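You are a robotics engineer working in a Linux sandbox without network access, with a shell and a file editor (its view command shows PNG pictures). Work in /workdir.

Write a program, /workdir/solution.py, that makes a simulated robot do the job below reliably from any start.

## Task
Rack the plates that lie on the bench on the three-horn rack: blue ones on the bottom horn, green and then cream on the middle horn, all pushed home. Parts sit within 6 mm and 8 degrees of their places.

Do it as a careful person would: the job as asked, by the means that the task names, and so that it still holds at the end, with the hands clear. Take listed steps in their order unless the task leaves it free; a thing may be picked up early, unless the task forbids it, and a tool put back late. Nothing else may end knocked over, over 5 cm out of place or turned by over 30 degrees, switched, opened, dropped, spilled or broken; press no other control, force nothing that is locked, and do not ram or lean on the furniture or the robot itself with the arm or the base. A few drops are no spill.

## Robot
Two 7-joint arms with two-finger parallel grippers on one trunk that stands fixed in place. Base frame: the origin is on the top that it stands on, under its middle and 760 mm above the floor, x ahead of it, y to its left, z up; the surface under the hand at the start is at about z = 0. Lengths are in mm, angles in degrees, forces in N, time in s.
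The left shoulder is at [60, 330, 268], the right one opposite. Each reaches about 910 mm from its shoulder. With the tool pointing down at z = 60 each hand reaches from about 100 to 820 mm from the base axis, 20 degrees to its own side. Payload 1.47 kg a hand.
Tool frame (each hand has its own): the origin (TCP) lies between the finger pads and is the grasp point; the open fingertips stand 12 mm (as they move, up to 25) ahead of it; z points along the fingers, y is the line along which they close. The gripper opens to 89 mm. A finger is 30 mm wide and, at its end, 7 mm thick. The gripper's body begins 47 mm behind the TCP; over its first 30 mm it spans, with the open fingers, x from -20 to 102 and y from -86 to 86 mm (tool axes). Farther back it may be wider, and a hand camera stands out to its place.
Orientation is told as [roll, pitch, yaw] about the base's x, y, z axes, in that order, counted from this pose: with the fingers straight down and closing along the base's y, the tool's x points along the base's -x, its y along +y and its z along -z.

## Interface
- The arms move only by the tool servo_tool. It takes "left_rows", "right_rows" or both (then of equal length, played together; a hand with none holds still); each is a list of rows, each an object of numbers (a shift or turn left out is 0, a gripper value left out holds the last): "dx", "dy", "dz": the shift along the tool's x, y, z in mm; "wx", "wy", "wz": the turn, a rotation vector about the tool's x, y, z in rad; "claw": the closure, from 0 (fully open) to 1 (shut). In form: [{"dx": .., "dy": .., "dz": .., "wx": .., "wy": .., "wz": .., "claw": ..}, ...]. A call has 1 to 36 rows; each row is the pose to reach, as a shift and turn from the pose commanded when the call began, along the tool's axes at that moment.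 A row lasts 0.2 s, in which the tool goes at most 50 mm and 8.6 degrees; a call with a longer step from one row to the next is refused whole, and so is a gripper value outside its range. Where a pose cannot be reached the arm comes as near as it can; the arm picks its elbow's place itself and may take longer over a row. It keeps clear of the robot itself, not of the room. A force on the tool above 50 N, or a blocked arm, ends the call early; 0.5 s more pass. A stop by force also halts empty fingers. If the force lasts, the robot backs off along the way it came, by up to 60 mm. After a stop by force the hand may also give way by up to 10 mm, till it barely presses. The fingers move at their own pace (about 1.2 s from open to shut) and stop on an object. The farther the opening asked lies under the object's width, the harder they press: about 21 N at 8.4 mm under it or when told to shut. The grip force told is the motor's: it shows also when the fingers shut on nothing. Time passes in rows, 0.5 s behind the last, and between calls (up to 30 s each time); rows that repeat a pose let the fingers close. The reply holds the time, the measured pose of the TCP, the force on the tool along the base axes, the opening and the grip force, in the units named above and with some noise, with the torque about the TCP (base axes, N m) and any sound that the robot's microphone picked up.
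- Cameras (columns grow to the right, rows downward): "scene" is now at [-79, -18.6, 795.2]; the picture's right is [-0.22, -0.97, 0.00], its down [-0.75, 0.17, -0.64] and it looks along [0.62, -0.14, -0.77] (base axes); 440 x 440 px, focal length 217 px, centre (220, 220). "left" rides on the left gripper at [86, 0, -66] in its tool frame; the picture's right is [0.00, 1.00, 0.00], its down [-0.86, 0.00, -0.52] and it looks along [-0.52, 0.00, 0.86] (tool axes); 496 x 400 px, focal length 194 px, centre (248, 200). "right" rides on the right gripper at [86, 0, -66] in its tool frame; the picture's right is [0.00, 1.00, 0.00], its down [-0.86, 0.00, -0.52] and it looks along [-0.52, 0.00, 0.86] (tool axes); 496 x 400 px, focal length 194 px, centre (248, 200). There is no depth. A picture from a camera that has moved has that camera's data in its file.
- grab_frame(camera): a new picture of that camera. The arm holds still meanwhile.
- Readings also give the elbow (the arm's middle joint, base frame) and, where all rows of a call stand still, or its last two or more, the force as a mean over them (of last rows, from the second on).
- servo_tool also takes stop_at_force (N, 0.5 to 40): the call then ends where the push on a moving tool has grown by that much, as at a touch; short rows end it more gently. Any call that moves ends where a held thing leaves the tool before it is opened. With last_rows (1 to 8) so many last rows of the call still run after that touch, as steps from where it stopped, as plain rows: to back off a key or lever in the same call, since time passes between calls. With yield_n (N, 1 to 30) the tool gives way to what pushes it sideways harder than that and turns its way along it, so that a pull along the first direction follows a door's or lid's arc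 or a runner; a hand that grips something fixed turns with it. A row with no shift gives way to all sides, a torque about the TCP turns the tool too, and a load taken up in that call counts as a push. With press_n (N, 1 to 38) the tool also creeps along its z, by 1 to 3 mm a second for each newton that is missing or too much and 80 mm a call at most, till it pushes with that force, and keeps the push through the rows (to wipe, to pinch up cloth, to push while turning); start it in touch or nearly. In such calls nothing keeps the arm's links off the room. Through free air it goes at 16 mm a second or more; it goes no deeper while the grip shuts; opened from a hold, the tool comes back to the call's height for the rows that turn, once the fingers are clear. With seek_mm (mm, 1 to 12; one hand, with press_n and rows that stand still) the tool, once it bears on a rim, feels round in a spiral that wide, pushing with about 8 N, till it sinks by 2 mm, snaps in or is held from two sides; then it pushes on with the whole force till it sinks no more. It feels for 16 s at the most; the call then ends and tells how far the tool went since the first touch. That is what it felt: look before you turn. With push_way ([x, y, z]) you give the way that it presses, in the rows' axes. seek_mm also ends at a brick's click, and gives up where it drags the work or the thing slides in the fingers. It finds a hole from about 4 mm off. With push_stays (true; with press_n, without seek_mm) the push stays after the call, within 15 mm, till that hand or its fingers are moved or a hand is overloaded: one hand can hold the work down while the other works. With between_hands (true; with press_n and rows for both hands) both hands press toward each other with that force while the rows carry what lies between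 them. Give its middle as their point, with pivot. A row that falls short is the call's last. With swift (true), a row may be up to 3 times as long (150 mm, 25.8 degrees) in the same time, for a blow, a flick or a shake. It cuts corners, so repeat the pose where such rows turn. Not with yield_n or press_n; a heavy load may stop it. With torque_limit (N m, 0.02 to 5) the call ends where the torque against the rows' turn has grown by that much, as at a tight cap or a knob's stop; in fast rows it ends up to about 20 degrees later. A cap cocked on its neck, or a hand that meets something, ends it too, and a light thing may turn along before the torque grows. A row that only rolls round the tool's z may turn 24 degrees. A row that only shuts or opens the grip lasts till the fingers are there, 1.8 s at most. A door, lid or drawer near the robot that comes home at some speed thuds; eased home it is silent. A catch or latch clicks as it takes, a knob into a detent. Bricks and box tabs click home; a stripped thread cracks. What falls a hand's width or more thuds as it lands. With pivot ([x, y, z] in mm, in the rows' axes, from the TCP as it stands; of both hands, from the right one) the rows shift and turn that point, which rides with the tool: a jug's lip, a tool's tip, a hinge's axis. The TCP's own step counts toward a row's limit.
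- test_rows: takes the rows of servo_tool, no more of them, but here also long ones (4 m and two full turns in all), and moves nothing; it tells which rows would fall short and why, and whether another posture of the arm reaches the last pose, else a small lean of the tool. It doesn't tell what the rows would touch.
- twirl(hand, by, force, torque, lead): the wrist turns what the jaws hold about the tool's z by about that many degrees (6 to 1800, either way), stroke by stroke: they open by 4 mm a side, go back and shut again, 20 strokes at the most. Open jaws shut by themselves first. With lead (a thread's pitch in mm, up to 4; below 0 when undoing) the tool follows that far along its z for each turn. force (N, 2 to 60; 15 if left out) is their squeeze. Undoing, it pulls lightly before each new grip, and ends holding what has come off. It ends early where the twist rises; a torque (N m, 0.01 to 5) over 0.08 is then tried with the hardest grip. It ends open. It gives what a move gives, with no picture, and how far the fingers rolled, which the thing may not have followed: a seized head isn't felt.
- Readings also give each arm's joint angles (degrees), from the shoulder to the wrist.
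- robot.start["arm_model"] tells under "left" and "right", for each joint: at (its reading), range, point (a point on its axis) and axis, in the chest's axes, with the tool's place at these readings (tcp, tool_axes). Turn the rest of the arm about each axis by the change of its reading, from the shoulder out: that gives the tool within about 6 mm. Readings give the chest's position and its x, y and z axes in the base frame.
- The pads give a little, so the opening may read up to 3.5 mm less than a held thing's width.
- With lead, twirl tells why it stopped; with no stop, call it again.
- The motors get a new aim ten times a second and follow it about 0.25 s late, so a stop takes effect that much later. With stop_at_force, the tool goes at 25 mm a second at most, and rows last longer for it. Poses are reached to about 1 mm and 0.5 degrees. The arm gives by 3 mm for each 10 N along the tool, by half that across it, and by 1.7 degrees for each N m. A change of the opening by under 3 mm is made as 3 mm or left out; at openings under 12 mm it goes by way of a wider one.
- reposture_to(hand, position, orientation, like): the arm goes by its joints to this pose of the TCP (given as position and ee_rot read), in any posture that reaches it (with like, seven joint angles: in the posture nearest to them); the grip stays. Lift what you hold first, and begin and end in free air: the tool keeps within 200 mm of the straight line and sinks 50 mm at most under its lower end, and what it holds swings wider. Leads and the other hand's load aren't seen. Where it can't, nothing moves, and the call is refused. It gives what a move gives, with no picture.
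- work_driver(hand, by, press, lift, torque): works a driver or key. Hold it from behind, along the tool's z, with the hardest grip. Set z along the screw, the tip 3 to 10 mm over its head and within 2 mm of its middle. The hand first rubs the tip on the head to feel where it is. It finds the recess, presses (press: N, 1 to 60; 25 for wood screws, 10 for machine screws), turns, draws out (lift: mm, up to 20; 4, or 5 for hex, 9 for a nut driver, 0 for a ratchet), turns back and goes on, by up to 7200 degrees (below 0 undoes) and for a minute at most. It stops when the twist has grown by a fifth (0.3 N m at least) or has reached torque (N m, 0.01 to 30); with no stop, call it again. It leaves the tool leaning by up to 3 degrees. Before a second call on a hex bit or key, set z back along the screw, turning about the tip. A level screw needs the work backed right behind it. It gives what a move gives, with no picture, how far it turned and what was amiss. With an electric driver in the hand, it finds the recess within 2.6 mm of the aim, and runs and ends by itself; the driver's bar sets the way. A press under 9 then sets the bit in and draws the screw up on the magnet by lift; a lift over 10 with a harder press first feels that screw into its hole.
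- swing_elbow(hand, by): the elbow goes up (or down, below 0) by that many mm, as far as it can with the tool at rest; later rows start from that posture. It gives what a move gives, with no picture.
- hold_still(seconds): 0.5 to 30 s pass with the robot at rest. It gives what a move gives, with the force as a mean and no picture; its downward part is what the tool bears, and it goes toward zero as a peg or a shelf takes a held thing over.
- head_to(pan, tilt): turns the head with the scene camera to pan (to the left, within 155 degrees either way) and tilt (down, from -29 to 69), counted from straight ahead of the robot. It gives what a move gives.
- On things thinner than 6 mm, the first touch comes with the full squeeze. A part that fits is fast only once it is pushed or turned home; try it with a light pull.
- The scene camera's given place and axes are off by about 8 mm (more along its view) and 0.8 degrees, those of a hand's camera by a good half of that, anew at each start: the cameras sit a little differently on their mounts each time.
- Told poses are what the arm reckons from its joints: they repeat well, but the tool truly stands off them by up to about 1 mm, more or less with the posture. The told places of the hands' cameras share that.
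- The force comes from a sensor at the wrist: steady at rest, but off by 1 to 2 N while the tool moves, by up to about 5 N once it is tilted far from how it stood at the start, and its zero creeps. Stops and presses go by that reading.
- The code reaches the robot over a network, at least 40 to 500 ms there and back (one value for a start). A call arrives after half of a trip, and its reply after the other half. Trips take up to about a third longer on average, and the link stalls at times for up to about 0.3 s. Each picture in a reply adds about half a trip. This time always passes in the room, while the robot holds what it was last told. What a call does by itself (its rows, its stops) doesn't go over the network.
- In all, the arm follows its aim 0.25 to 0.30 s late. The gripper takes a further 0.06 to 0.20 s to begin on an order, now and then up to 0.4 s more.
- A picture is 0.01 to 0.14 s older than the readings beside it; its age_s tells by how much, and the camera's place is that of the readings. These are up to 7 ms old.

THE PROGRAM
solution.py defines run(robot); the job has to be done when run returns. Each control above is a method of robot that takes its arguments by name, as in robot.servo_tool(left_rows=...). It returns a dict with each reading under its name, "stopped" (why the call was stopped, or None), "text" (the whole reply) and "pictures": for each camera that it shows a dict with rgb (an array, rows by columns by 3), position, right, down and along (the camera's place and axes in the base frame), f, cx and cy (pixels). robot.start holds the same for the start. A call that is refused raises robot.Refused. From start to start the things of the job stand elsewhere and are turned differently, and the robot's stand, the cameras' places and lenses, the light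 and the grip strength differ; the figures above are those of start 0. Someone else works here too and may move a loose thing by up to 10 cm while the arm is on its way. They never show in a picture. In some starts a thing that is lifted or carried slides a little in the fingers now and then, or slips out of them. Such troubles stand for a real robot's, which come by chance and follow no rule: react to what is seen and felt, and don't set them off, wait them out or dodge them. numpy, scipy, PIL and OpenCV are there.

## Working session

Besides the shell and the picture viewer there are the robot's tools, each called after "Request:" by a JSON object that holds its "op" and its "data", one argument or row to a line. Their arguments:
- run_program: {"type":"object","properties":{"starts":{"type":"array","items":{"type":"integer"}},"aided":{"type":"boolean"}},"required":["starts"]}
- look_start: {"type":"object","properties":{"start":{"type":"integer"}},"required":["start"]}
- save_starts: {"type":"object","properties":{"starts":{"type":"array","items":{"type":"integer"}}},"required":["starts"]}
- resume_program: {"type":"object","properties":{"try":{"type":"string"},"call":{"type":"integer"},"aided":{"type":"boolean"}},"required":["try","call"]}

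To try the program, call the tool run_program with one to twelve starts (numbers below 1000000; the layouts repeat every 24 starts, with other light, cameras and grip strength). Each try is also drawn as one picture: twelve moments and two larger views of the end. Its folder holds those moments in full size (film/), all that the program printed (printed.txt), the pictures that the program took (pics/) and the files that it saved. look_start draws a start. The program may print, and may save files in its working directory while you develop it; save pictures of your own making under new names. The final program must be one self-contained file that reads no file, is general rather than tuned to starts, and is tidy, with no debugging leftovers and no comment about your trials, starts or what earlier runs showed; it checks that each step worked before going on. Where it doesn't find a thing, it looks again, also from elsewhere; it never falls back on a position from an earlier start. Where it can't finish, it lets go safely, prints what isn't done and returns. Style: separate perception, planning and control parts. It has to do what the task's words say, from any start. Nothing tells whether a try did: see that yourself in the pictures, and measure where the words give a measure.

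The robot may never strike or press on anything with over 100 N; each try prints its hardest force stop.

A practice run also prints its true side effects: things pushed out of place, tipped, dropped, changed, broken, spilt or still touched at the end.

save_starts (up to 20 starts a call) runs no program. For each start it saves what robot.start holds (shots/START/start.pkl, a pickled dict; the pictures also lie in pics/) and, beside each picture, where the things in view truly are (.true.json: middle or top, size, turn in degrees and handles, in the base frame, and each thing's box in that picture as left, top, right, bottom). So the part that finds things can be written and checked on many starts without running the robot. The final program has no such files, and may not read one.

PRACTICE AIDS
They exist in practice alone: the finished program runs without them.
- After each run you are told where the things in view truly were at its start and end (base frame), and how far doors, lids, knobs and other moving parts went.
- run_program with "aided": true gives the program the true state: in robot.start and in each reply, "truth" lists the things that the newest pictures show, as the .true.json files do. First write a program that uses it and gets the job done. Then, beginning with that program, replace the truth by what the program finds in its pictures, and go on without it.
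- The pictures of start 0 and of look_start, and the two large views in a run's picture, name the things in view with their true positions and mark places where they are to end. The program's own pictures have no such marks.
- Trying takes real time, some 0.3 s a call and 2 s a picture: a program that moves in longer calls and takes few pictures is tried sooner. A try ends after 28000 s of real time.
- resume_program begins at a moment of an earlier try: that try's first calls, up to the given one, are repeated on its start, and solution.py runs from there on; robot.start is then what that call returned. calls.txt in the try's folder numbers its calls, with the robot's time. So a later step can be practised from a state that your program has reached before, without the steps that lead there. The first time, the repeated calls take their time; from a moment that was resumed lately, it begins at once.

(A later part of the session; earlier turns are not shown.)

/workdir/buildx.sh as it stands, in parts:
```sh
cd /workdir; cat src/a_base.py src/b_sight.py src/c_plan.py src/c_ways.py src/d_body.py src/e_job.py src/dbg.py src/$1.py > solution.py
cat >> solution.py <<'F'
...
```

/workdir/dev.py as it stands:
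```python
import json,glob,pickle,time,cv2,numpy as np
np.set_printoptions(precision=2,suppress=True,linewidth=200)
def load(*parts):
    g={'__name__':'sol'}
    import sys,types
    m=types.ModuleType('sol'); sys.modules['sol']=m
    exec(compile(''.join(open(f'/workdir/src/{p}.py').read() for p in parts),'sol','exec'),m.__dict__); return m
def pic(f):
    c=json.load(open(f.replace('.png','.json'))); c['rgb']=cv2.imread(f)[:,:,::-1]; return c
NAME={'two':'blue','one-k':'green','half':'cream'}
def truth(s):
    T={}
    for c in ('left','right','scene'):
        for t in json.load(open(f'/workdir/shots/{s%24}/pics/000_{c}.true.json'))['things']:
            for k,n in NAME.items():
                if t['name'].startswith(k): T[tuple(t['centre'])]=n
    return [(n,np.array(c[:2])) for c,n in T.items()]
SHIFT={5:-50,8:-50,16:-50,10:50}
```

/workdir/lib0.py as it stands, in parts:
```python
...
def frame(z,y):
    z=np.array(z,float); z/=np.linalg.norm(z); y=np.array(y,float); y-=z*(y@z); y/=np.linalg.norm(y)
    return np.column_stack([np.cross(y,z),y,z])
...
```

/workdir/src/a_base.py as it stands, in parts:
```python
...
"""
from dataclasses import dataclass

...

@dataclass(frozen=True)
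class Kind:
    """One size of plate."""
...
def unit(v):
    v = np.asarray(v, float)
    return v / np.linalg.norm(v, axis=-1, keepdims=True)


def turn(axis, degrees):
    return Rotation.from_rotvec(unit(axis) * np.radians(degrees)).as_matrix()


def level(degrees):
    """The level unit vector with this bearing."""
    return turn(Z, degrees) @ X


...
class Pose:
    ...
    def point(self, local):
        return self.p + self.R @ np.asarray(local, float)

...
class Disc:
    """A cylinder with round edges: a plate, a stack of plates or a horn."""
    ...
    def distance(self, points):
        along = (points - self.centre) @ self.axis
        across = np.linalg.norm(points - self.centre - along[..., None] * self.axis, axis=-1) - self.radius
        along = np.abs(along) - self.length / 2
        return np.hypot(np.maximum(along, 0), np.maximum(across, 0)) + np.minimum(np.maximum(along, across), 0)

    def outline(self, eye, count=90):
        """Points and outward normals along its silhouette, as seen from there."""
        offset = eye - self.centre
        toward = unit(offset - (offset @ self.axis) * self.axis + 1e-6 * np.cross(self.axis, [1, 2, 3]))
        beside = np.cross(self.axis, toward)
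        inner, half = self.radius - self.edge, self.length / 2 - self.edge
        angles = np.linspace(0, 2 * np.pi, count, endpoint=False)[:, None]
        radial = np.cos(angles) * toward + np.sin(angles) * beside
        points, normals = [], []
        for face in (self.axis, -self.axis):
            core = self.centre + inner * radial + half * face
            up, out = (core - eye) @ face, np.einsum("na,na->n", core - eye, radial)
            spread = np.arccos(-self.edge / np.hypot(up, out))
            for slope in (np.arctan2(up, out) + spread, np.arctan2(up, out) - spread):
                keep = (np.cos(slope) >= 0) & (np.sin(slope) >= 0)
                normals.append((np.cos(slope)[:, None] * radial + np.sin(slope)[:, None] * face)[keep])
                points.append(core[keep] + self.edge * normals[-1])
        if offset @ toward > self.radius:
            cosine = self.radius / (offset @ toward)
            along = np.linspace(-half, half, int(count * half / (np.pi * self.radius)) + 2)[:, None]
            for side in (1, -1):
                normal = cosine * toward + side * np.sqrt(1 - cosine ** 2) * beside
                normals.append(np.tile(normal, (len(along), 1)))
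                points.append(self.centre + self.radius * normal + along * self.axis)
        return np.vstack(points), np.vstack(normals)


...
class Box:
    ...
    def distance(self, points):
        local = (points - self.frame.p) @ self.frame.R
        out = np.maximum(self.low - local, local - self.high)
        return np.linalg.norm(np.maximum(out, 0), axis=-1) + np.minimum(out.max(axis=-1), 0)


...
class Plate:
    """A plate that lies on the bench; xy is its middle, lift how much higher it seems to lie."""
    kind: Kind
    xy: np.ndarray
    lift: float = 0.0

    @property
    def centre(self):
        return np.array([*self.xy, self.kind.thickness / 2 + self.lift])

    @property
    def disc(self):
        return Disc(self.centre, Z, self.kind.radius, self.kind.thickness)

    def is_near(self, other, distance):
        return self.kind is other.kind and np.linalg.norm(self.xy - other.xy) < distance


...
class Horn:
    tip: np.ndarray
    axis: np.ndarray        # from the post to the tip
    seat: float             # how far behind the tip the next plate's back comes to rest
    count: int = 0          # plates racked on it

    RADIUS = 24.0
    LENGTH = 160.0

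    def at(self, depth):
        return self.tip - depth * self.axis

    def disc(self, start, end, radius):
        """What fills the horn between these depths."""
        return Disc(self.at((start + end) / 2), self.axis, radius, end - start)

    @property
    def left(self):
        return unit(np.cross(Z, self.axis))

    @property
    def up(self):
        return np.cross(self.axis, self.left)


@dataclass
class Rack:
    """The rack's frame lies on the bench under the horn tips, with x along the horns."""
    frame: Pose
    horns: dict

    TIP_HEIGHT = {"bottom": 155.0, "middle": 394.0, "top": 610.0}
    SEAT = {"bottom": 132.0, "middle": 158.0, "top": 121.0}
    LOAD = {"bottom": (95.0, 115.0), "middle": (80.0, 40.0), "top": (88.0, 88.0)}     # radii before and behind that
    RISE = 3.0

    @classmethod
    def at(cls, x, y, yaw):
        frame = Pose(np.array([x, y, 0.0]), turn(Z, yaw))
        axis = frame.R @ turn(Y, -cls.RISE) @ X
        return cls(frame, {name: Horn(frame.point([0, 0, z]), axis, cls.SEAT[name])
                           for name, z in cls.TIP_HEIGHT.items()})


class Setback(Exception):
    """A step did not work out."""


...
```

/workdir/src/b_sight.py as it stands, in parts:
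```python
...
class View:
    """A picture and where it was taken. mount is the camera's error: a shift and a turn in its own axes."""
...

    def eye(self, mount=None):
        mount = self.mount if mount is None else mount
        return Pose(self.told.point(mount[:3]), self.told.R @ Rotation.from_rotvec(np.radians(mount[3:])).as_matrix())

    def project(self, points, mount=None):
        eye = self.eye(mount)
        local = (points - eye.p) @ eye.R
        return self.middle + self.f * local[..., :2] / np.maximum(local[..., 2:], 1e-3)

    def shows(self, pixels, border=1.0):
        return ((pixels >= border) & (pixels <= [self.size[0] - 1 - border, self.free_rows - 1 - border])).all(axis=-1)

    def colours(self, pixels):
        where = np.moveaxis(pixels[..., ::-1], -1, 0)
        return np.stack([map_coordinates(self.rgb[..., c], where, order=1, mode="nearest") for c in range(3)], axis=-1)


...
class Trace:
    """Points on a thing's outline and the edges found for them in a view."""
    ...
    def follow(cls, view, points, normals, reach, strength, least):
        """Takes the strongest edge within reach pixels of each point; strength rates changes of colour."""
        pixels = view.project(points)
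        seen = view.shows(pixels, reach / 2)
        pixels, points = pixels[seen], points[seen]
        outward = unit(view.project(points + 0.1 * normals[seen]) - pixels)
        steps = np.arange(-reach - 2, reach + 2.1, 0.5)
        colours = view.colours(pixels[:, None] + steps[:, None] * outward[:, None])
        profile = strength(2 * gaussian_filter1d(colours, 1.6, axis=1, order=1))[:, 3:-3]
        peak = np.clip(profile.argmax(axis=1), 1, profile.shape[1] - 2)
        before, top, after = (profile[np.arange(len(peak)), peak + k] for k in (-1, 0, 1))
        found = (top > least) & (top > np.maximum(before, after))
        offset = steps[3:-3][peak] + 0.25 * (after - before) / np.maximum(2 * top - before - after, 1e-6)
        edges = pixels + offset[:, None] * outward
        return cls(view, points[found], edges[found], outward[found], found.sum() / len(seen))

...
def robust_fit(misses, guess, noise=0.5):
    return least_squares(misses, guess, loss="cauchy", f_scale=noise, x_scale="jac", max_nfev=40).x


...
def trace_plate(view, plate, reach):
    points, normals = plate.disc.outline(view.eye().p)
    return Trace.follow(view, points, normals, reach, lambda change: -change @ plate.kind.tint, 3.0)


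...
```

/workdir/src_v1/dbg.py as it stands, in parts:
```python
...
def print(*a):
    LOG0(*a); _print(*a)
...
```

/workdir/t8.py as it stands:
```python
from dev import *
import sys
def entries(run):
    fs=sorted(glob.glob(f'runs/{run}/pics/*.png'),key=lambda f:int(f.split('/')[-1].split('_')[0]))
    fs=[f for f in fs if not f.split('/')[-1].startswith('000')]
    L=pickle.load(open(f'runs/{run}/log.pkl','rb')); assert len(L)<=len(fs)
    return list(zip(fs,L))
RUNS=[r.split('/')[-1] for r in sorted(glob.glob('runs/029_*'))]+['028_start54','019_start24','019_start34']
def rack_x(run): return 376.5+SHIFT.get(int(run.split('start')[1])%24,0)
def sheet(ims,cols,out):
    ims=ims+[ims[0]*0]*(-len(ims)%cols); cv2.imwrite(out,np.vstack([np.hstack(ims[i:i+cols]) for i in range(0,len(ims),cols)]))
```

View /workdir/pics/ov.png

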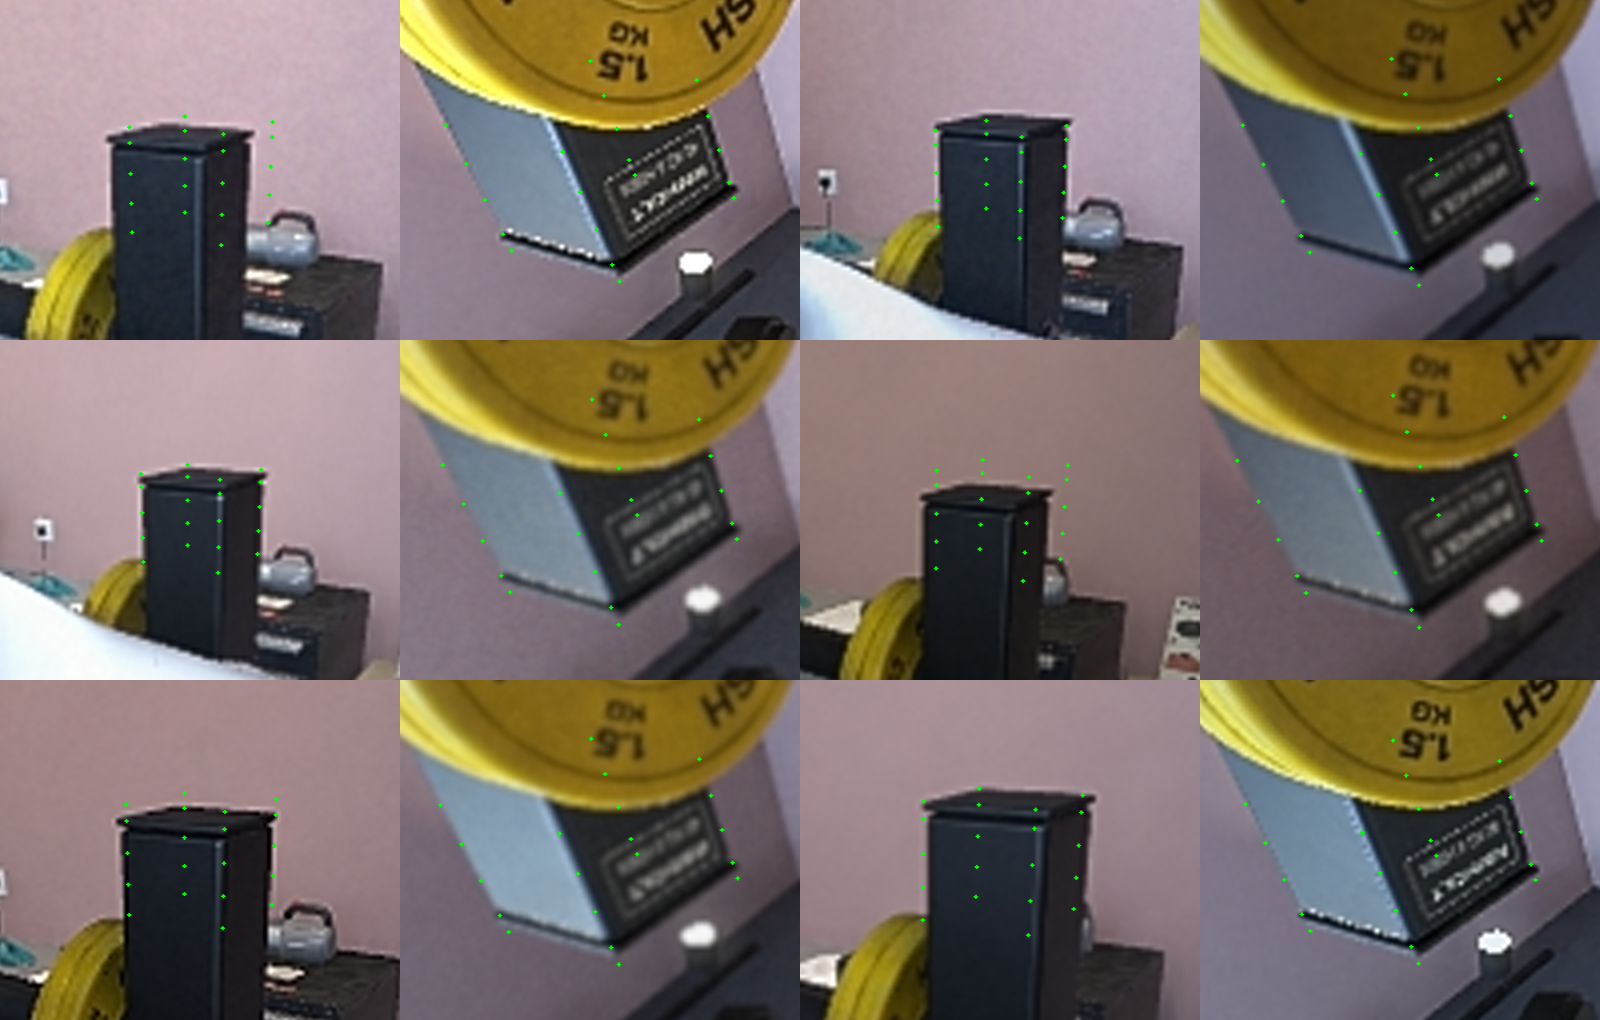

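```bash
cd /workdir; python3 - <<'E'
a=open('src/a_base.py').read()
i=a.index('@dataclass\nclass Rack:'); j=a.index('class Setback')
a=a[:i]+'''class Rack:
    """Its frame lies on the bench under the horn tips, with x along the horns."""

    TIP_HEIGHT = {"bottom": 155.0, "middle": 394.0, "top": 610.0}
    SEAT = {"bottom": 132.0, "middle": 158.0, "top": 121.0}
    LOAD = {"bottom": (95.0, 115.0), "middle": (80.0, 40.0), "top": (88.0, 88.0)}     # radii before and behind that
    RISE = 3.0
    POST_TOP = np.array([-207.0, 0.0, 765.0])
    POST_WIDTH = 74.0

    def __init__(self, origin, yaw=0.0):
        self.frame, self.yaw = Pose(np.array(origin, float), turn(Z, yaw)), yaw
        axis = self.frame.R @ turn(Y, -self.RISE) @ X
        self.horns = {name: Horn(self.frame.point([0, 0, z]), axis, self.SEAT[name])
                      for name, z in self.TIP_HEIGHT.items()}


'''+a[j:]
open('src/a_base.py','w').write(a)
open('src/b_rack.py','w').write('''def rack_traces(view, rack, reach):
    """The edges found for the post, the three horns and the yellow and grey plates that the rack already bears."""
    eye, top, bottom = view.eye().p, rack.horns["top"], rack.horns["bottom"]
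    middle = rack.frame.point(Rack.POST_TOP * [1, 1, 0.5])
    girth = Rack.POST_WIDTH / 2 * np.abs(unit((eye - middle) * [1, 1, 0]) @ rack.frame.R).sum() - 1.0
    parts = [(Disc(middle, Z, girth, Rack.POST_TOP[2], 1.0), 30, darker),
             (top.load(120.5, 156.5, 87.5), 120, lambda change: change @ (-0.5, -0.5, 1.0)),
             (bottom.load(130.5, 156.5, 115.0), 60, lambda change: np.abs(darker(change)))]
    parts += [(horn.disc(0, Horn.LENGTH + 15, Horn.RADIUS), 50, darker) for horn in rack.horns.values()]
    traces = []
    for part, count, strength in parts:
        points, normals = part.outline(eye, count)
        rays = points[:, None] + np.arange(0, 250, 6)[:, None] * unit(eye - points)[:, None]
        free = np.min([other.distance(rays).min(axis=1) for other, _, _ in parts if other is not part], axis=0) > 2
        traces.append(Trace.follow(view, points[free], normals[free], reach, strength, 8.0))
    return traces


def darker(change):
    """Rates the change of colour out of a dark thing."""
    return change.mean(axis=-1)


def spot_rack(view):
    """Roughly where the rack stands: its post's dark top shows against the wall, with yellow beside it."""
    origins = np.stack(np.meshgrid(np.arange(150, 651, 6.0), np.arange(-850, -350, 12.0), np.arange(-24, 25, 6.0)),
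                       axis=-1).reshape(-1, 3)
    tops = origins + Rack.POST_TOP
    ahead = unit((tops - view.eye().p) * [1, 1, 0])
    left = np.cross(Z, ahead)
    girth = Rack.POST_WIDTH / 2 * np.abs(ahead).sum(axis=1, keepdims=True)

    def seen(points):
        pixels = view.project(np.array(points))
        return view.colours(pixels) * view.shows(pixels)[..., None]

    def contrast(points, outward):
        outside, inside = (seen(np.array(points) + side * outward).mean(axis=(0, 2)) + 5 for side in (7, -7))
        return (outside - inside) / (outside + inside)

    sides = [contrast([tops + side * girth * left - drop * Z for drop in (12, 25, 38)], side * left) for side in (1, -1)]
    cap = contrast([tops + 25 * ahead + share * girth * left for share in (-0.6, 0, 0.6)], Z)
    rim = [Rack([0, 0, 0]).horns["top"].at(138) + 80 * turn(X, angle) @ Z for angle in range(0, 360, 20)]
    red, green, blue = np.moveaxis(seen([origins + point for point in rim]) + 5, -1, 0)
    yellow = np.mean((green > 2 * blue) & (red > 0.9 * green) & (red < 1.5 * green) & (red > 60), axis=0)
    score = np.min(sides + [cap], axis=0) + 0.3 * np.sqrt(yellow) - (origins[:, 2] / 100) ** 2
    return Rack(origins[score.argmax()]) if score.max() > 0.3 else None


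def fit_rack(views, rack, reaches, mount_leeway):
    """The rack where its outlines fit these views of one camera, and how much of each part's outline does."""
    mount = views[0].mount
    for reach in reaches:
        traces = [rack_traces(view.remounted(mount), rack, reach) for view in views]

        def misses(v, trace):
            return trace.misses(v[:3] + np.radians(v[3]) * np.cross(Z, trace.points - rack.frame.p), v[4:])

        def doubts(v):
            return np.r_[(rack.frame.p[2] + v[2]) / 2, (rack.yaw + v[3]) / 5, (v[4:] - views[0].mount) / mount_leeway]

        v = robust_fit(lambda v: np.concatenate([misses(v, trace) for parts in traces for trace in parts]
                                                + [np.tile(doubts(v) / 5, 25)]), np.r_[np.zeros(4), mount], reach / 5)
        fitting = np.sum([[np.sum(np.abs(misses(v, trace)) < 1.0) for trace in parts] for parts in traces], axis=0)
        rack, mount = Rack(rack.frame.p + v[:3], rack.yaw + v[3]), v[4:]
    return rack, fitting, mount
''')
a=open('src/a_base.py').read()
a=a.replace('''    @property
    def left(self):''','''    def load(self, start, end, radius):
        """Plates that hang between these depths."""
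        return Disc(self.at((start + end) / 2) - self.SAG * Z, self.axis, radius, end - start)

    @property
    def left(self):''').replace("    LENGTH = 160.0\n","    LENGTH = 160.0\n    SAG = 2.0               # of a hanging plate's middle\n")
open('src/a_base.py','w').write(a)
b=open('src/b_sight.py').read()
b=b.replace('''    def eye(self, mount=None):''','''    def remounted(self, mount):
        view = copy(self)
        view.mount = mount
        return view

    def eye(self, mount=None):''').replace("found.sum() / len(seen))","found.sum() / max(1, len(seen)))")
open('src/b_sight.py','w').write(b)
a=open('src/a_base.py').read().replace("from dataclasses import dataclass","from copy import copy\nfrom dataclasses import dataclass")
open('src/a_base.py','w').write(a)
E
cat > t15.py <<'E'
from t8 import *
m=load('a_base','b_sight','b_rack')
for r in RUNS:
    true=np.array([rack_x(r),-600,0])
    E=entries(r)
    H=[m.View(pic(f),np.zeros(6),False) for f,l in E if l['tag'].startswith('head')]
    t=time.time()
    s=m.spot_rack(H[1]); t1=time.time()-t
    if s is None: print(r,'none'); continue
    out=[r[-7:],s.frame.p-true]
    for vs in([H[1]],H[:2]):
        k,fit,mt=m.fit_rack(vs,s,(8,5,3,2),np.array([8,8,10,.8,.8,.8]))
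        out+=[k.frame.p-true,round(k.yaw,1),fit]
    print(*out,round(t1,1),round(time.time()-t,1))
E
python3 t15.py
```

```text
start50 [19.5  2.  -6. ] [24.72 -8.73 -0.13] 0.3 [62 34 31 51 15 49] [14.1  -5.2   0.32] -0.2 [107  65  62 102  99  82] 0.2 0.6
start51 [ 37.5 -70.    0. ] [ 25.51 -66.7    0.04] -5.6 [66 17  4 30 41  8] [-2.84  7.58 -0.03] 1.0 [103  14  22  41 127   3] 0.2 0.9
start52 [1.5 2.  0. ] [ 15.82 -47.91  -0.21] -4.8 [65 16  3 36 28  1] [ 8.36 -3.61  0.14] -0.3 [111  40  61  80 157   1] 0.2 0.7
start53 [  9.5  14.  -18. ] [ 22.75 -19.19  -0.44] -0.8 [56 34  0  0  0 64] [14.14 -8.44 -0.45] -0.9 [ 90  61   3   0  42 107] 0.2 0.7
start55 [-22.5  50.    0. ] [-20.97  77.51  -0.11] 11.3 [61 26  2  0 11 17] [ 4.38 -2.83 -0.1 ] -0.4 [93 38  5  0 65 61] 0.2 0.9
start56 [-2.5  2.   0. ] [-2.25  5.72 -0.15] 0.0 [39 55  2  0  2 69] [ 2.43 -9.72  0.12] -0.4 [65 63  6  0 46 75] 0.2 0.7
start58 [-0.5 14.  -6. ] [ 0.63 10.13 -0.07] 0.8 [61 36  0  0  0 19] [ 3.45 -1.58 -0.75] 0.4 [83 51  0  0 58 40] 0.2 0.7
start61 [  1.5 -10.  -12. ] [ 2.66 -7.28 -0.28] -0.6 [70 22 31 38 60  1] [ 8.48 -8.49 -0.18] -0.3 [127  40  62  73 161   1] 0.2 0.6
start66 [ -4.5 -10.    6. ] [-5.66 -6.28  0.06] -0.7 [62 28 32 37 55  0] [  0.58 -12.78   0.11] -0.4 [108  66  58  74 147  23] 0.2 0.6
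start68 [-16.5  26.   -6. ] [  0.89 -12.09  -0.  ] -0.1 [53 74  2  0 52 63] [  1.14 -11.88  -0.07] -0.1 [ 78 146  12   0  62 107] 0.2 0.7
start70 [-4.5  2.  -6. ] [  3.03 -12.76  -0.14] -0.5 [61 16 31 35 52  0] [ 2.9  -9.45 -0.02] -0.4 [ 95  43  59  69 146   0] 0.2 0.6
start71 [ 19.5 -22.   -6. ] [ 16.86 -22.92  -0.1 ] 0.8 [62 59  8  0 46 19] [ 4.41 -2.74  0.15] 0.9 [124 113  19   0  47  28] 0.2 0.7
start54 [ 13.5 -10.  -12. ] [13.02 -9.32 -0.48] -0.5 [57 28  0  0 12 37] [12.2  -7.12 -0.03] -1.0 [95 50  1  0 73 57] 0.2 0.7
start24 [ 13.5 -22.  -12. ] [ 13.1  -27.31  -0.24] -1.6 [52 34  2  0  0 48] [ 4.34 -5.86 -0.46] 1.0 [119  40  11   0  14  44] 0.2 0.7
start34 [ 5.5  2.  -6. ] [11.01 -5.45 -0.03] -0.2 [73 22 29 55 69  0] [ 4.55  1.11 -0.  ] -0.1 [81 22 29 54 69  0] 0.2 0.5
```

```bash
cd /workdir; cat > t16.py <<'E'
from t8 import *
m=load('a_base','b_sight','b_rack')
rng=np.random.default_rng(0)
A=[]
for r in RUNS:
    true=np.array([rack_x(r),-600,0])
    E=entries(r)
    V=[m.View(pic(f),l['mount']) for f,l in E if l['tag']=='rack']
    t=time.time()
    out=[r[-7:]]
    lee=np.array([1,1,1,.3,.3,.3])
    errs=[]
    for k in range(3):
        s=m.Rack(true+25*m.level(rng.uniform(0,360)),rng.uniform(-3,3))
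        k1,fit,mt=m.fit_rack(V[:1],s,(20,14,9,5,3),lee)
        errs.append(np.linalg.norm(k1.frame.p-true))
    out+=[np.array(errs),fit]
    k,fit,mt=m.fit_rack(V,k1,(6,3,2),lee)
    out+=[k.frame.p-true,round(k.yaw,2),fit,mt-V[0].mount]
    A.append(np.r_[k.frame.p-true,k.yaw])
    print(*out,round(time.time()-t,1))
print(np.mean(A,0),np.std(A,0))
E
python3 t16.py
```

```text
start50 [2.02 2.02 2.07] [ 15 116   0   0   0  76] [-0.96  1.6   1.87] 0.52 [100 166  98 144 275  77] [-0.15  1.81  0.05 -0.06 -0.19 -0.1 ] 1.2
start51 [2.67 2.67 2.68] [ 11 112   0   0   0  76] [0.82 1.7  0.52] 0.55 [ 58 127  89 101 262  59] [ 0.09  1.59 -1.81 -0.01  0.12 -0.03] 1.2
start52 [2.5  2.5  2.52] [  6 116   0   0   0  74] [0.32 1.62 1.73] 0.58 [ 76 145  83 120 212  56] [-0.18  2.06 -0.28  0.   -0.11 -0.04] 1.1
start53 [3.51 3.53 3.51] [  5 116   0   0   0  73] [-3.67  3.54  0.99] -0.01 [ 65 161  70 121 186  57] [-0.2   1.4  -1.19 -0.25 -0.71  0.16] 1.4
start55 [3.63 3.62 3.63] [  6 116   0   0   0  75] [0.11 1.5  0.25] 0.49 [ 43 148  85 136 230  56] [ 0.13  1.14 -2.05 -0.    0.06 -0.15] 1.2
start56 [3.11 3.1  3.09] [ 16 117   0   0   0  82] [-0.29  1.51  1.16] 0.56 [ 81 160  94 148 284  73] [-0.17  1.79 -1.32 -0.08 -0.05 -0.02] 1.1
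start58 [2.99 3.01 2.99] [  5 115   0   0   0  83] [-1.49  2.12  0.45] 0.68 [ 69 138  82 134 254  64] [-0.43  0.48 -0.48 -0.02  0.09 -0.09] 1.1
start61 [3.46 3.46 3.46] [  5 115   0   0   0  78] [-0.97  1.5   1.03] 0.55 [ 61 169  84 150 247  60] [-0.13  1.17 -1.35 -0.08 -0.1  -0.16] 1.1
start66 [3.04 3.04 3.04] [  6 112   0   0   0  74] [-0.98  2.48 -0.2 ] 0.7 [ 61 129  63 102 211  56] [-0.48  0.25 -1.87 -0.08  0.01 -0.03] 1.4
start68 [1.53 1.53 1.54] [ 12 115   0   0   0  73] [0.52 1.59 2.69] 0.49 [ 66 163  93 150 280  70] [-0.24  3.05 -0.73 -0.07  0.01 -0.04] 1.2
start70 [2.72 2.72 2.72] [  6 109   0   0   0  76] [-0.15  2.   -0.64] 0.61 [ 70 132  56 129 224  56] [-0.27  0.17 -2.73 -0.1  -0.02 -0.03] 1.2
start71 [2.8  2.8  2.83] [  5 111   0   0   0  77] [-0.05  1.74  0.02] 0.65 [ 73 128  79 127 251  56] [-0.25  0.53 -1.21 -0.02 -0.01  0.04] 1.2
start54 [2.12 2.12 2.12] [ 15 119   0   0   0  76] [-0.09  2.44  1.89] 0.68 [ 91 164  84 130 257  74] [-0.12  2.42 -0.41 -0.17 -0.16  0.03] 1.3
start24 [3.26 3.25 3.26] [  5 116   0   0   0  75] [-1.47  0.72  0.77] -0.09 [ 23 155  86 136 246  67] [ 0.09  0.72 -1.54 -0.14 -0.14  0.29] 1.3
start34 [3.44 3.45 3.44] [ 10 109   0   0   0  75] [-1.37  1.2   0.38] 0.47 [ 79  85  78 117 248  57] [-0.3   0.6  -2.46 -0.07 -0.02 -0.31] 1.3
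[-0.65  1.82  0.86  0.49] [1.08 0.63 0.87 0.23]sol:137: RuntimeWarning: invalid value encountered in arccos
```

```bash
cd /workdir; grep '@@ push' runs/028_start54/calls.log | sed 's/short.*])) *//; s/short.*\]))//' | cut -c1-200 | tail -30; python3 - <<'E'
import pickle,numpy as np
L=pickle.load(open('/workdir/runs/028_start54/log.pkl','rb'))
T={}
for l in L[-8:]:
    for t in l['truth']: T[t['name']+str(t['centre'])]=t
for t in T.values(): print({k:v for k,v in t.items() if k!='box'})
E
```

```text
@@ push blue [256.0, -600.0, 146.0] 87 86.0 F [25.6  0.  -2.7]
@@ push blue [275.0, -600.0, 147.0] 87 90.0 F [12.3  2.4  1.9]
@@ push blue [295.0, -600.0, 148.0] 87 93.0 F [11.4  4.1  2. ]
@@ push green [228.0, -600.0, 385.0] 87 85.0 F [15.1 -0.8  1.1]
@@ push green [243.0, -600.0, 385.0] 87 65.0 F [7.2 0.8 0.9]
@@ push green [258.0, -600.0, 386.0] 87 87.0 F [6.6 2.3 1.9]
@@ push green [273.0, -600.0, 387.0] 87 89.0 F [7.7 2.5 0.2]
@@ push cream [288.0, -600.0, 388.0] 87 69.0 F [4.6 1.4 1.7]
@@ push cream [301.0, -600.0, 388.0] 87 88.0 F [4.  2.  0.3]
@@ push cream [314.0, -600.0, 389.0] 87 90.0 F [4.6 0.9 1.3]
@@ push cream [327.0, -600.0, 390.0] 87 92.0 F [4.  0.3 0.5]
{'name': 'two-kilo weight plate', 'centre': [256.0, -600.0, 146.0], 'size': [190.0, 190.0, 19.0], 'yaw': 86.0, 'tilt': 87, 'foot_top_z': [14.0, 278.0]}
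{'name': 'two-kilo weight plate', 'centre': [295.0, -600.0, 148.0], 'size': [190.0, 190.0, 19.0], 'yaw': 93.0, 'tilt': 87, 'foot_top_z': [14.0, 282.0]}
{'name': 'two-kilo weight plate', 'centre': [275.0, -600.0, 147.0], 'size': [190.0, 190.0, 19.0], 'yaw': 90.0, 'tilt': 87, 'foot_top_z': [45.0, 249.0]}
{'name': 'one-kilo weight plate', 'centre': [258.0, -600.0, 386.0], 'size': [160.0, 160.0, 15.0], 'yaw': 87.0, 'tilt': 87, 'foot_top_z': [273.0, 499.0]}
{'name': 'one-kilo weight plate', 'centre': [273.0, -600.0, 387.0], 'size': [160.0, 160.0, 15.0], 'yaw': 89.0, 'tilt': 87, 'foot_top_z': [283.0, 491.0]}
{'name': 'half-kilo weight plate', 'centre': [288.0, -600.0, 388.0], 'size': [135.0, 135.0, 12.0], 'yaw': 69.0, 'tilt': 87, 'foot_top_z': [312.0, 464.0]}
{'name': 'half-kilo weight plate', 'centre': [301.0, -600.0, 388.0], 'size': [135.0, 135.0, 12.0], 'yaw': 88.0, 'tilt': 87, 'foot_top_z': [294.0, 483.0]}
{'name': 'half-kilo weight plate', 'centre': [466.0, -161.0, 6.0], 'size': [135.0, 135.0, 12.0], 'yaw': 140.0, 'tilt': 0, 'foot_top_z': [0.0, 13.0]}
{'name': 'one-and-a-half-kilo weight plate', 'centre': [248.0, -600.0, 601.0], 'size': [175.0, 175.0, 18.0], 'yaw': 95.0, 'tilt': 87, 'foot_top_z': [481.0, 721.0]}
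{'name': 'one-and-a-half-kilo weight plate', 'centre': [230.0, -600.0, 600.0], 'size': [175.0, 175.0, 18.0], 'yaw': 92.0, 'tilt': 87, 'foot_top_z': [480.0, 720.0]}
{'name': 'five-kilo weight plate', 'centre': [234.0, -600.0, 145.0], 'size': [230.0, 230.0, 26.0], 'yaw': 92.0, 'tilt': 87, 'foot_top_z': [-13.0, 302.0]}
{'name': 'half-kilo weight plate', 'centre': [314.0, -600.0, 389.0], 'size': [135.0, 135.0, 12.0], 'yaw': 90.0, 'tilt': 87, 'foot_top_z': [318.0, 460.0]}
{'name': 'half-kilo weight plate', 'centre': [421.0, -599.0, 397.0], 'size': [135.0, 135.0, 12.0], 'yaw': 91.0, 'tilt': 88, 'foot_top_z': [310.0, 483.0]}
{'name': 'half-kilo weight plate', 'centre': [395.0, -600.0, 394.0], 'size': [135.0, 135.0, 12.0], 'yaw': 91.0, 'tilt': 87, 'foot_top_z': [308.0, 481.0]}
{'name': 'half-kilo weight plate', 'centre': [327.0, -600.0, 390.0], 'size': [135.0, 135.0, 12.0], 'yaw': 92.0, 'tilt': 87, 'foot_top_z': [302.0, 477.0]}
```

```bash
cd /workdir; sed -i 's/spread = np.arccos(-self.edge \/ np.hypot(up, out))/spread = np.arccos(-np.minimum(1, self.edge \/ np.hypot(up, out)))/' src/a_base.py; cat > t17.py <<'E'
from t8 import *
from scipy.optimize import least_squares
m=load('a_base','b_sight','b_rack')
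D=[]
for r in RUNS[:13]:
    rack=m.Rack([rack_x(r),-600,0])
    D.append((rack,[m.View(pic(f),l['mount']) for f,l in entries(r) if l['tag']=='rack']))
names='post yellow grey bottom middle top'.split()
n=len(D)
v=np.zeros(6*4+1+n*7+3)
def moved(k,t,rack,v):
    g=v[4*k:4*k+4]; 
    ax=m.Z if k==0 else rack.horns['top'].axis
    c={0:rack.frame.point(m.Rack.POST_TOP),1:rack.horns['top'].tip,2:rack.horns['bottom'].tip}.get(k)
    if c is None: c=rack.horns[names[k]].tip
    d=t.points-c; al=d@ax; rad=m.unit(d-al[:,None]*ax)
    return g[:3]+g[3]*rad+(np.radians(v[24])*al[:,None]*m.Z if k>=3 else 0)
for reach in (4,3):
    T=[[m.rack_traces(view,rack,reach) for view in vs] for rack,vs in D]
    def res(v):
        out=[]
        for i,(rack,vs) in enumerate(D):
            u=v[25+7*i:32+7*i]
            for parts in T[i]:
                for k,t in enumerate(parts):
                    if len(t.points): out.append(t.misses(moved(k,t,rack,v),vs[0].mount+u[:6]+np.r_[v[-3:],0,0,0])-(u[6] if k in(0,3,4,5) else 0))
            out.append(np.tile(u/np.array([1,1,1,.3,.3,.3,.5])/5,4))
        out.append(v[:25]/20); out.append(v[-3:]/20)
        out.append(np.tile(v[[4,5,6,8,9,10]]*.3,30))
        return np.concatenate(out)
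    s=least_squares(res,v,loss='cauchy',f_scale=.5,x_scale='jac',max_nfev=12); v=s.x
    print(np.median(abs(s.fun)))
    for k in range(6): print(names[k],v[4*k:4*k+4])
    print('rise',v[24],'common mount',v[-3:]); print(v[25:-3].reshape(-1,7))
    break
E
time python3 t17.py
```

```text
0.2526045860818947
post [-2.14 -4.48  1.86 -0.73]
yellow [ 2.05  0.65  3.38 -0.45]
grey [ 0.71 -1.83  2.57  0.13]
bottom [ 1.29 -0.32  2.97 -1.37]
middle [ 1.44  0.05  3.62 -1.44]
top [ 1.22  0.2   2.27 -2.01]
rise 0.10519182817536278 common mount [1.85 3.53 0.93]
[[ 0.6  -0.31  1.05  0.06 -0.26 -0.16  1.  ]
 [ 0.    0.84  0.35  0.17 -0.07 -0.05  0.84]
 [-0.5  -0.12  0.35  0.06 -0.1  -0.15  0.84]
 [ 0.74 -0.04 -0.19 -0.18 -0.17  0.56  0.82]
 [-0.38  0.25 -1.36 -0.01  0.11 -0.16  0.85]
 [-0.09  0.2  -0.71 -0.05 -0.08  0.01  1.03]
 [ 0.2  -0.18  0.65  0.12  0.13  0.02  0.9 ]
 [ 0.19 -0.52 -1.56 -0.13 -0.   -0.2   0.94]
 [ 0.23 -0.18 -0.57 -0.02  0.05 -0.    0.81]
 [-0.21 -0.01  0.52  0.05 -0.13 -0.16  1.05]
 [-1.11  0.17 -0.1   0.02  0.01  0.01  0.73]
 [-0.74  0.15  0.12  0.09  0.03  0.04  0.82]
 [ 1.11 -0.13  1.   -0.1  -0.37 -0.04  0.99]]
real	0m16.883s
user	0m19.359s
sys	0m0.208s
```

```bash
cd /workdir; python3 - <<'E'
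s=open('t17.py').read()
s=s.replace("out.append(v[:25]/20); out.append(v[-3:]/20)","out.append(v[:25]/20); out.append(np.tile(v[-3:]*.3,3000)); U=v[25:-3].reshape(-1,7); out.append(np.tile(U.mean(0)[:3]*.3,3000))").replace("        out.append(np.tile(v[[4,5,6,8,9,10]]*.3,30))\n","")
s=s.replace("-(u[6] if k in(0,3,4,5) else 0))","-(u[6]-v[25:-3].reshape(-1,7)[:,6].mean() if k in(0,3,4,5) else 0))")
open('t17.py','w').write(s)
E
time python3 t17.py
```

```text
0.014972923498467173
post [-2.97 -3.86  3.38  0.17]
yellow [ 1.44  1.23  2.8  -0.69]
grey [-0.81 -1.65  2.09  0.56]
bottom [ 0.33  0.51  1.3  -0.53]
middle [ 0.79  0.46  1.84 -0.59]
top [ 1.28  1.43  0.73 -1.05]
rise -0.13557586905911947 common mount [0.03 0.03 0.05]
[[ 0.47 -0.21  1.09 -0.39 -0.11 -0.25  0.15]
 [-0.03  0.97  0.39 -0.3   0.08 -0.13 -0.04]
 [-0.33 -0.23  0.59 -0.44 -0.03 -0.25 -0.06]
 [ 0.85  0.03 -0.2  -0.68 -0.05  0.48 -0.13]
 [-0.32  0.12 -1.25 -0.53  0.21 -0.24 -0.03]
 [-0.07  0.24 -0.59 -0.52  0.04 -0.07  0.14]
 [ 0.33 -0.1   0.61 -0.37  0.25 -0.1  -0.01]
 [ 0.19 -0.55 -1.56 -0.62  0.12 -0.3   0.07]
 [ 0.16 -0.13 -0.44 -0.5   0.16 -0.07 -0.12]
 [-0.22  0.14  0.62 -0.41  0.01 -0.26  0.16]
 [-0.95  0.    0.02 -0.51  0.1  -0.09 -0.16]
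 [-0.78  0.14  0.32 -0.4   0.13 -0.06 -0.06]
 [ 1.07 -0.04  1.07 -0.56 -0.23 -0.14  0.1 ]]
real	0m18.009s
user	0m20.781s
sys	0m0.336s
```

```bash
cd /workdir; cat > t18.py <<'E'
from t8 import *
from scipy.optimize import least_squares
m=load('a_base','b_sight','b_rack')
# true mount from calibration views with true plates, with optional f scale / radial distortion
for r in RUNS[:13]:
    E=entries(r); s=int(r.split('start')[1]); TP=truth(s)
    mount=[l['mount'] for f,l in E if l['tag']=='rack'][0]
    V=[m.View(pic(f),mount) for f,l in E if l['tag']=='cal' and l['cam']=='right']
    K={k.name:k for k in m.KINDS}
    T=[]
    for v in V:
        for n,xy in TP:
            t=m.trace_plate(v,m.Plate(K[n],xy),4)
            if t.share>.3: T.append((n,t))
    def res(u,mode):
        out=[]
        for n,t in T:
            p=t.view.project(t.points,u[:6]); d=(p-t.view.middle); r2=(d**2).sum(1,keepdims=True)/t.view.f**2
            p=t.view.middle+d*(1+mode*(u[9]/100+u[10]/100*r2))
            out.append(np.einsum('na,na->n',t.edges-p,t.outward)-u[6+list(K).index(n)])
        return np.concatenate(out+[u[9:]/100])
    a=least_squares(res,np.r_[mount,np.zeros(5)],args=(0,),loss='cauchy',f_scale=.5)
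    b=least_squares(res,np.r_[mount,np.zeros(5)],args=(1,),loss='cauchy',f_scale=.5)
    print(s,a.x[:6]-mount,round(a.cost),'|',b.x[:6]-mount,b.x[9:],round(b.cost))
E
time python3 t18.py
```

```text
50 [-0.54  0.27  0.97  0.21  0.02  0.05] 224 | [-0.52  0.03 -0.97  0.21  0.04  0.02] [ 0.77 -0.29] 218
51 [ 0.37 -0.42  0.42 -0.13 -0.05  0.05] 190 | [ 0.11 -0.53  0.18 -0.12 -0.    0.04] [ 0.47 -0.4 ] 180
52 [ 0.08 -0.45  0.45 -0.05  0.   -0.15] 128 | [ 0.16 -0.3  -0.27 -0.   -0.01 -0.16] [ 0.46 -0.15] 120
53 [ 0.96 -0.2   0.3  -0.1  -0.08  0.36] 219 | [ 0.94  0.1  -0.41 -0.03 -0.06  0.33] [ 0.56 -0.25] 212
55 [ 0.01 -0.38  0.98 -0.05 -0.02 -0.04] 145 | [-0.13 -0.35 -0.01 -0.02  0.   -0.05] [ 0.61 -0.3 ] 132
56 [ 0.25 -0.42  0.39 -0.15 -0.08  0.16] 158 | [ 0.28 -0.01 -0.56 -0.06 -0.08  0.14] [ 0.63 -0.27] 151
58 [-0.99 -0.59  0.63  0.21  0.09 -0.21] 261 | [-0.12  0.56 -2.57  0.36  0.01 -0.23] [1.03 0.01] 248
61 [-0.02 -0.08  0.77  0.04 -0.02 -0.04] 128 | [ 0.07  0.08 -0.13  0.08 -0.02 -0.05] [ 0.48 -0.12] 120
66 [ 0.03 -0.32  0.4  -0.04  0.01  0.01] 154 | [ 0.09 -0.24 -0.42  0.   -0.   -0.  ] [ 0.51 -0.16] 146
68 [ 0.09 -0.65  0.02 -0.14  0.   -0.03] 122 | [ 0.12 -0.6  -0.44 -0.12 -0.01 -0.03] [ 0.33 -0.12] 118
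70 [ 0.05 -0.62  0.82 -0.11 -0.03  0.03] 162 | [-0.03 -0.53 -0.66 -0.06 -0.01  0.02] [ 0.85 -0.34] 146
71 [ 0.01 -0.39  0.42 -0.04 -0.02 -0.07] 131 | [ 0.06 -0.27 -0.2  -0.   -0.02 -0.08] [ 0.38 -0.11] 127
54 [ 0.73 -0.72  0.54 -0.15 -0.02  0.15] 227 | [ 1.07 -0.01 -1.39 -0.05 -0.04  0.14] [ 0.7  -0.08] 220
real	0m4.132s
user	0m7.850s
sys	0m0.075s
```

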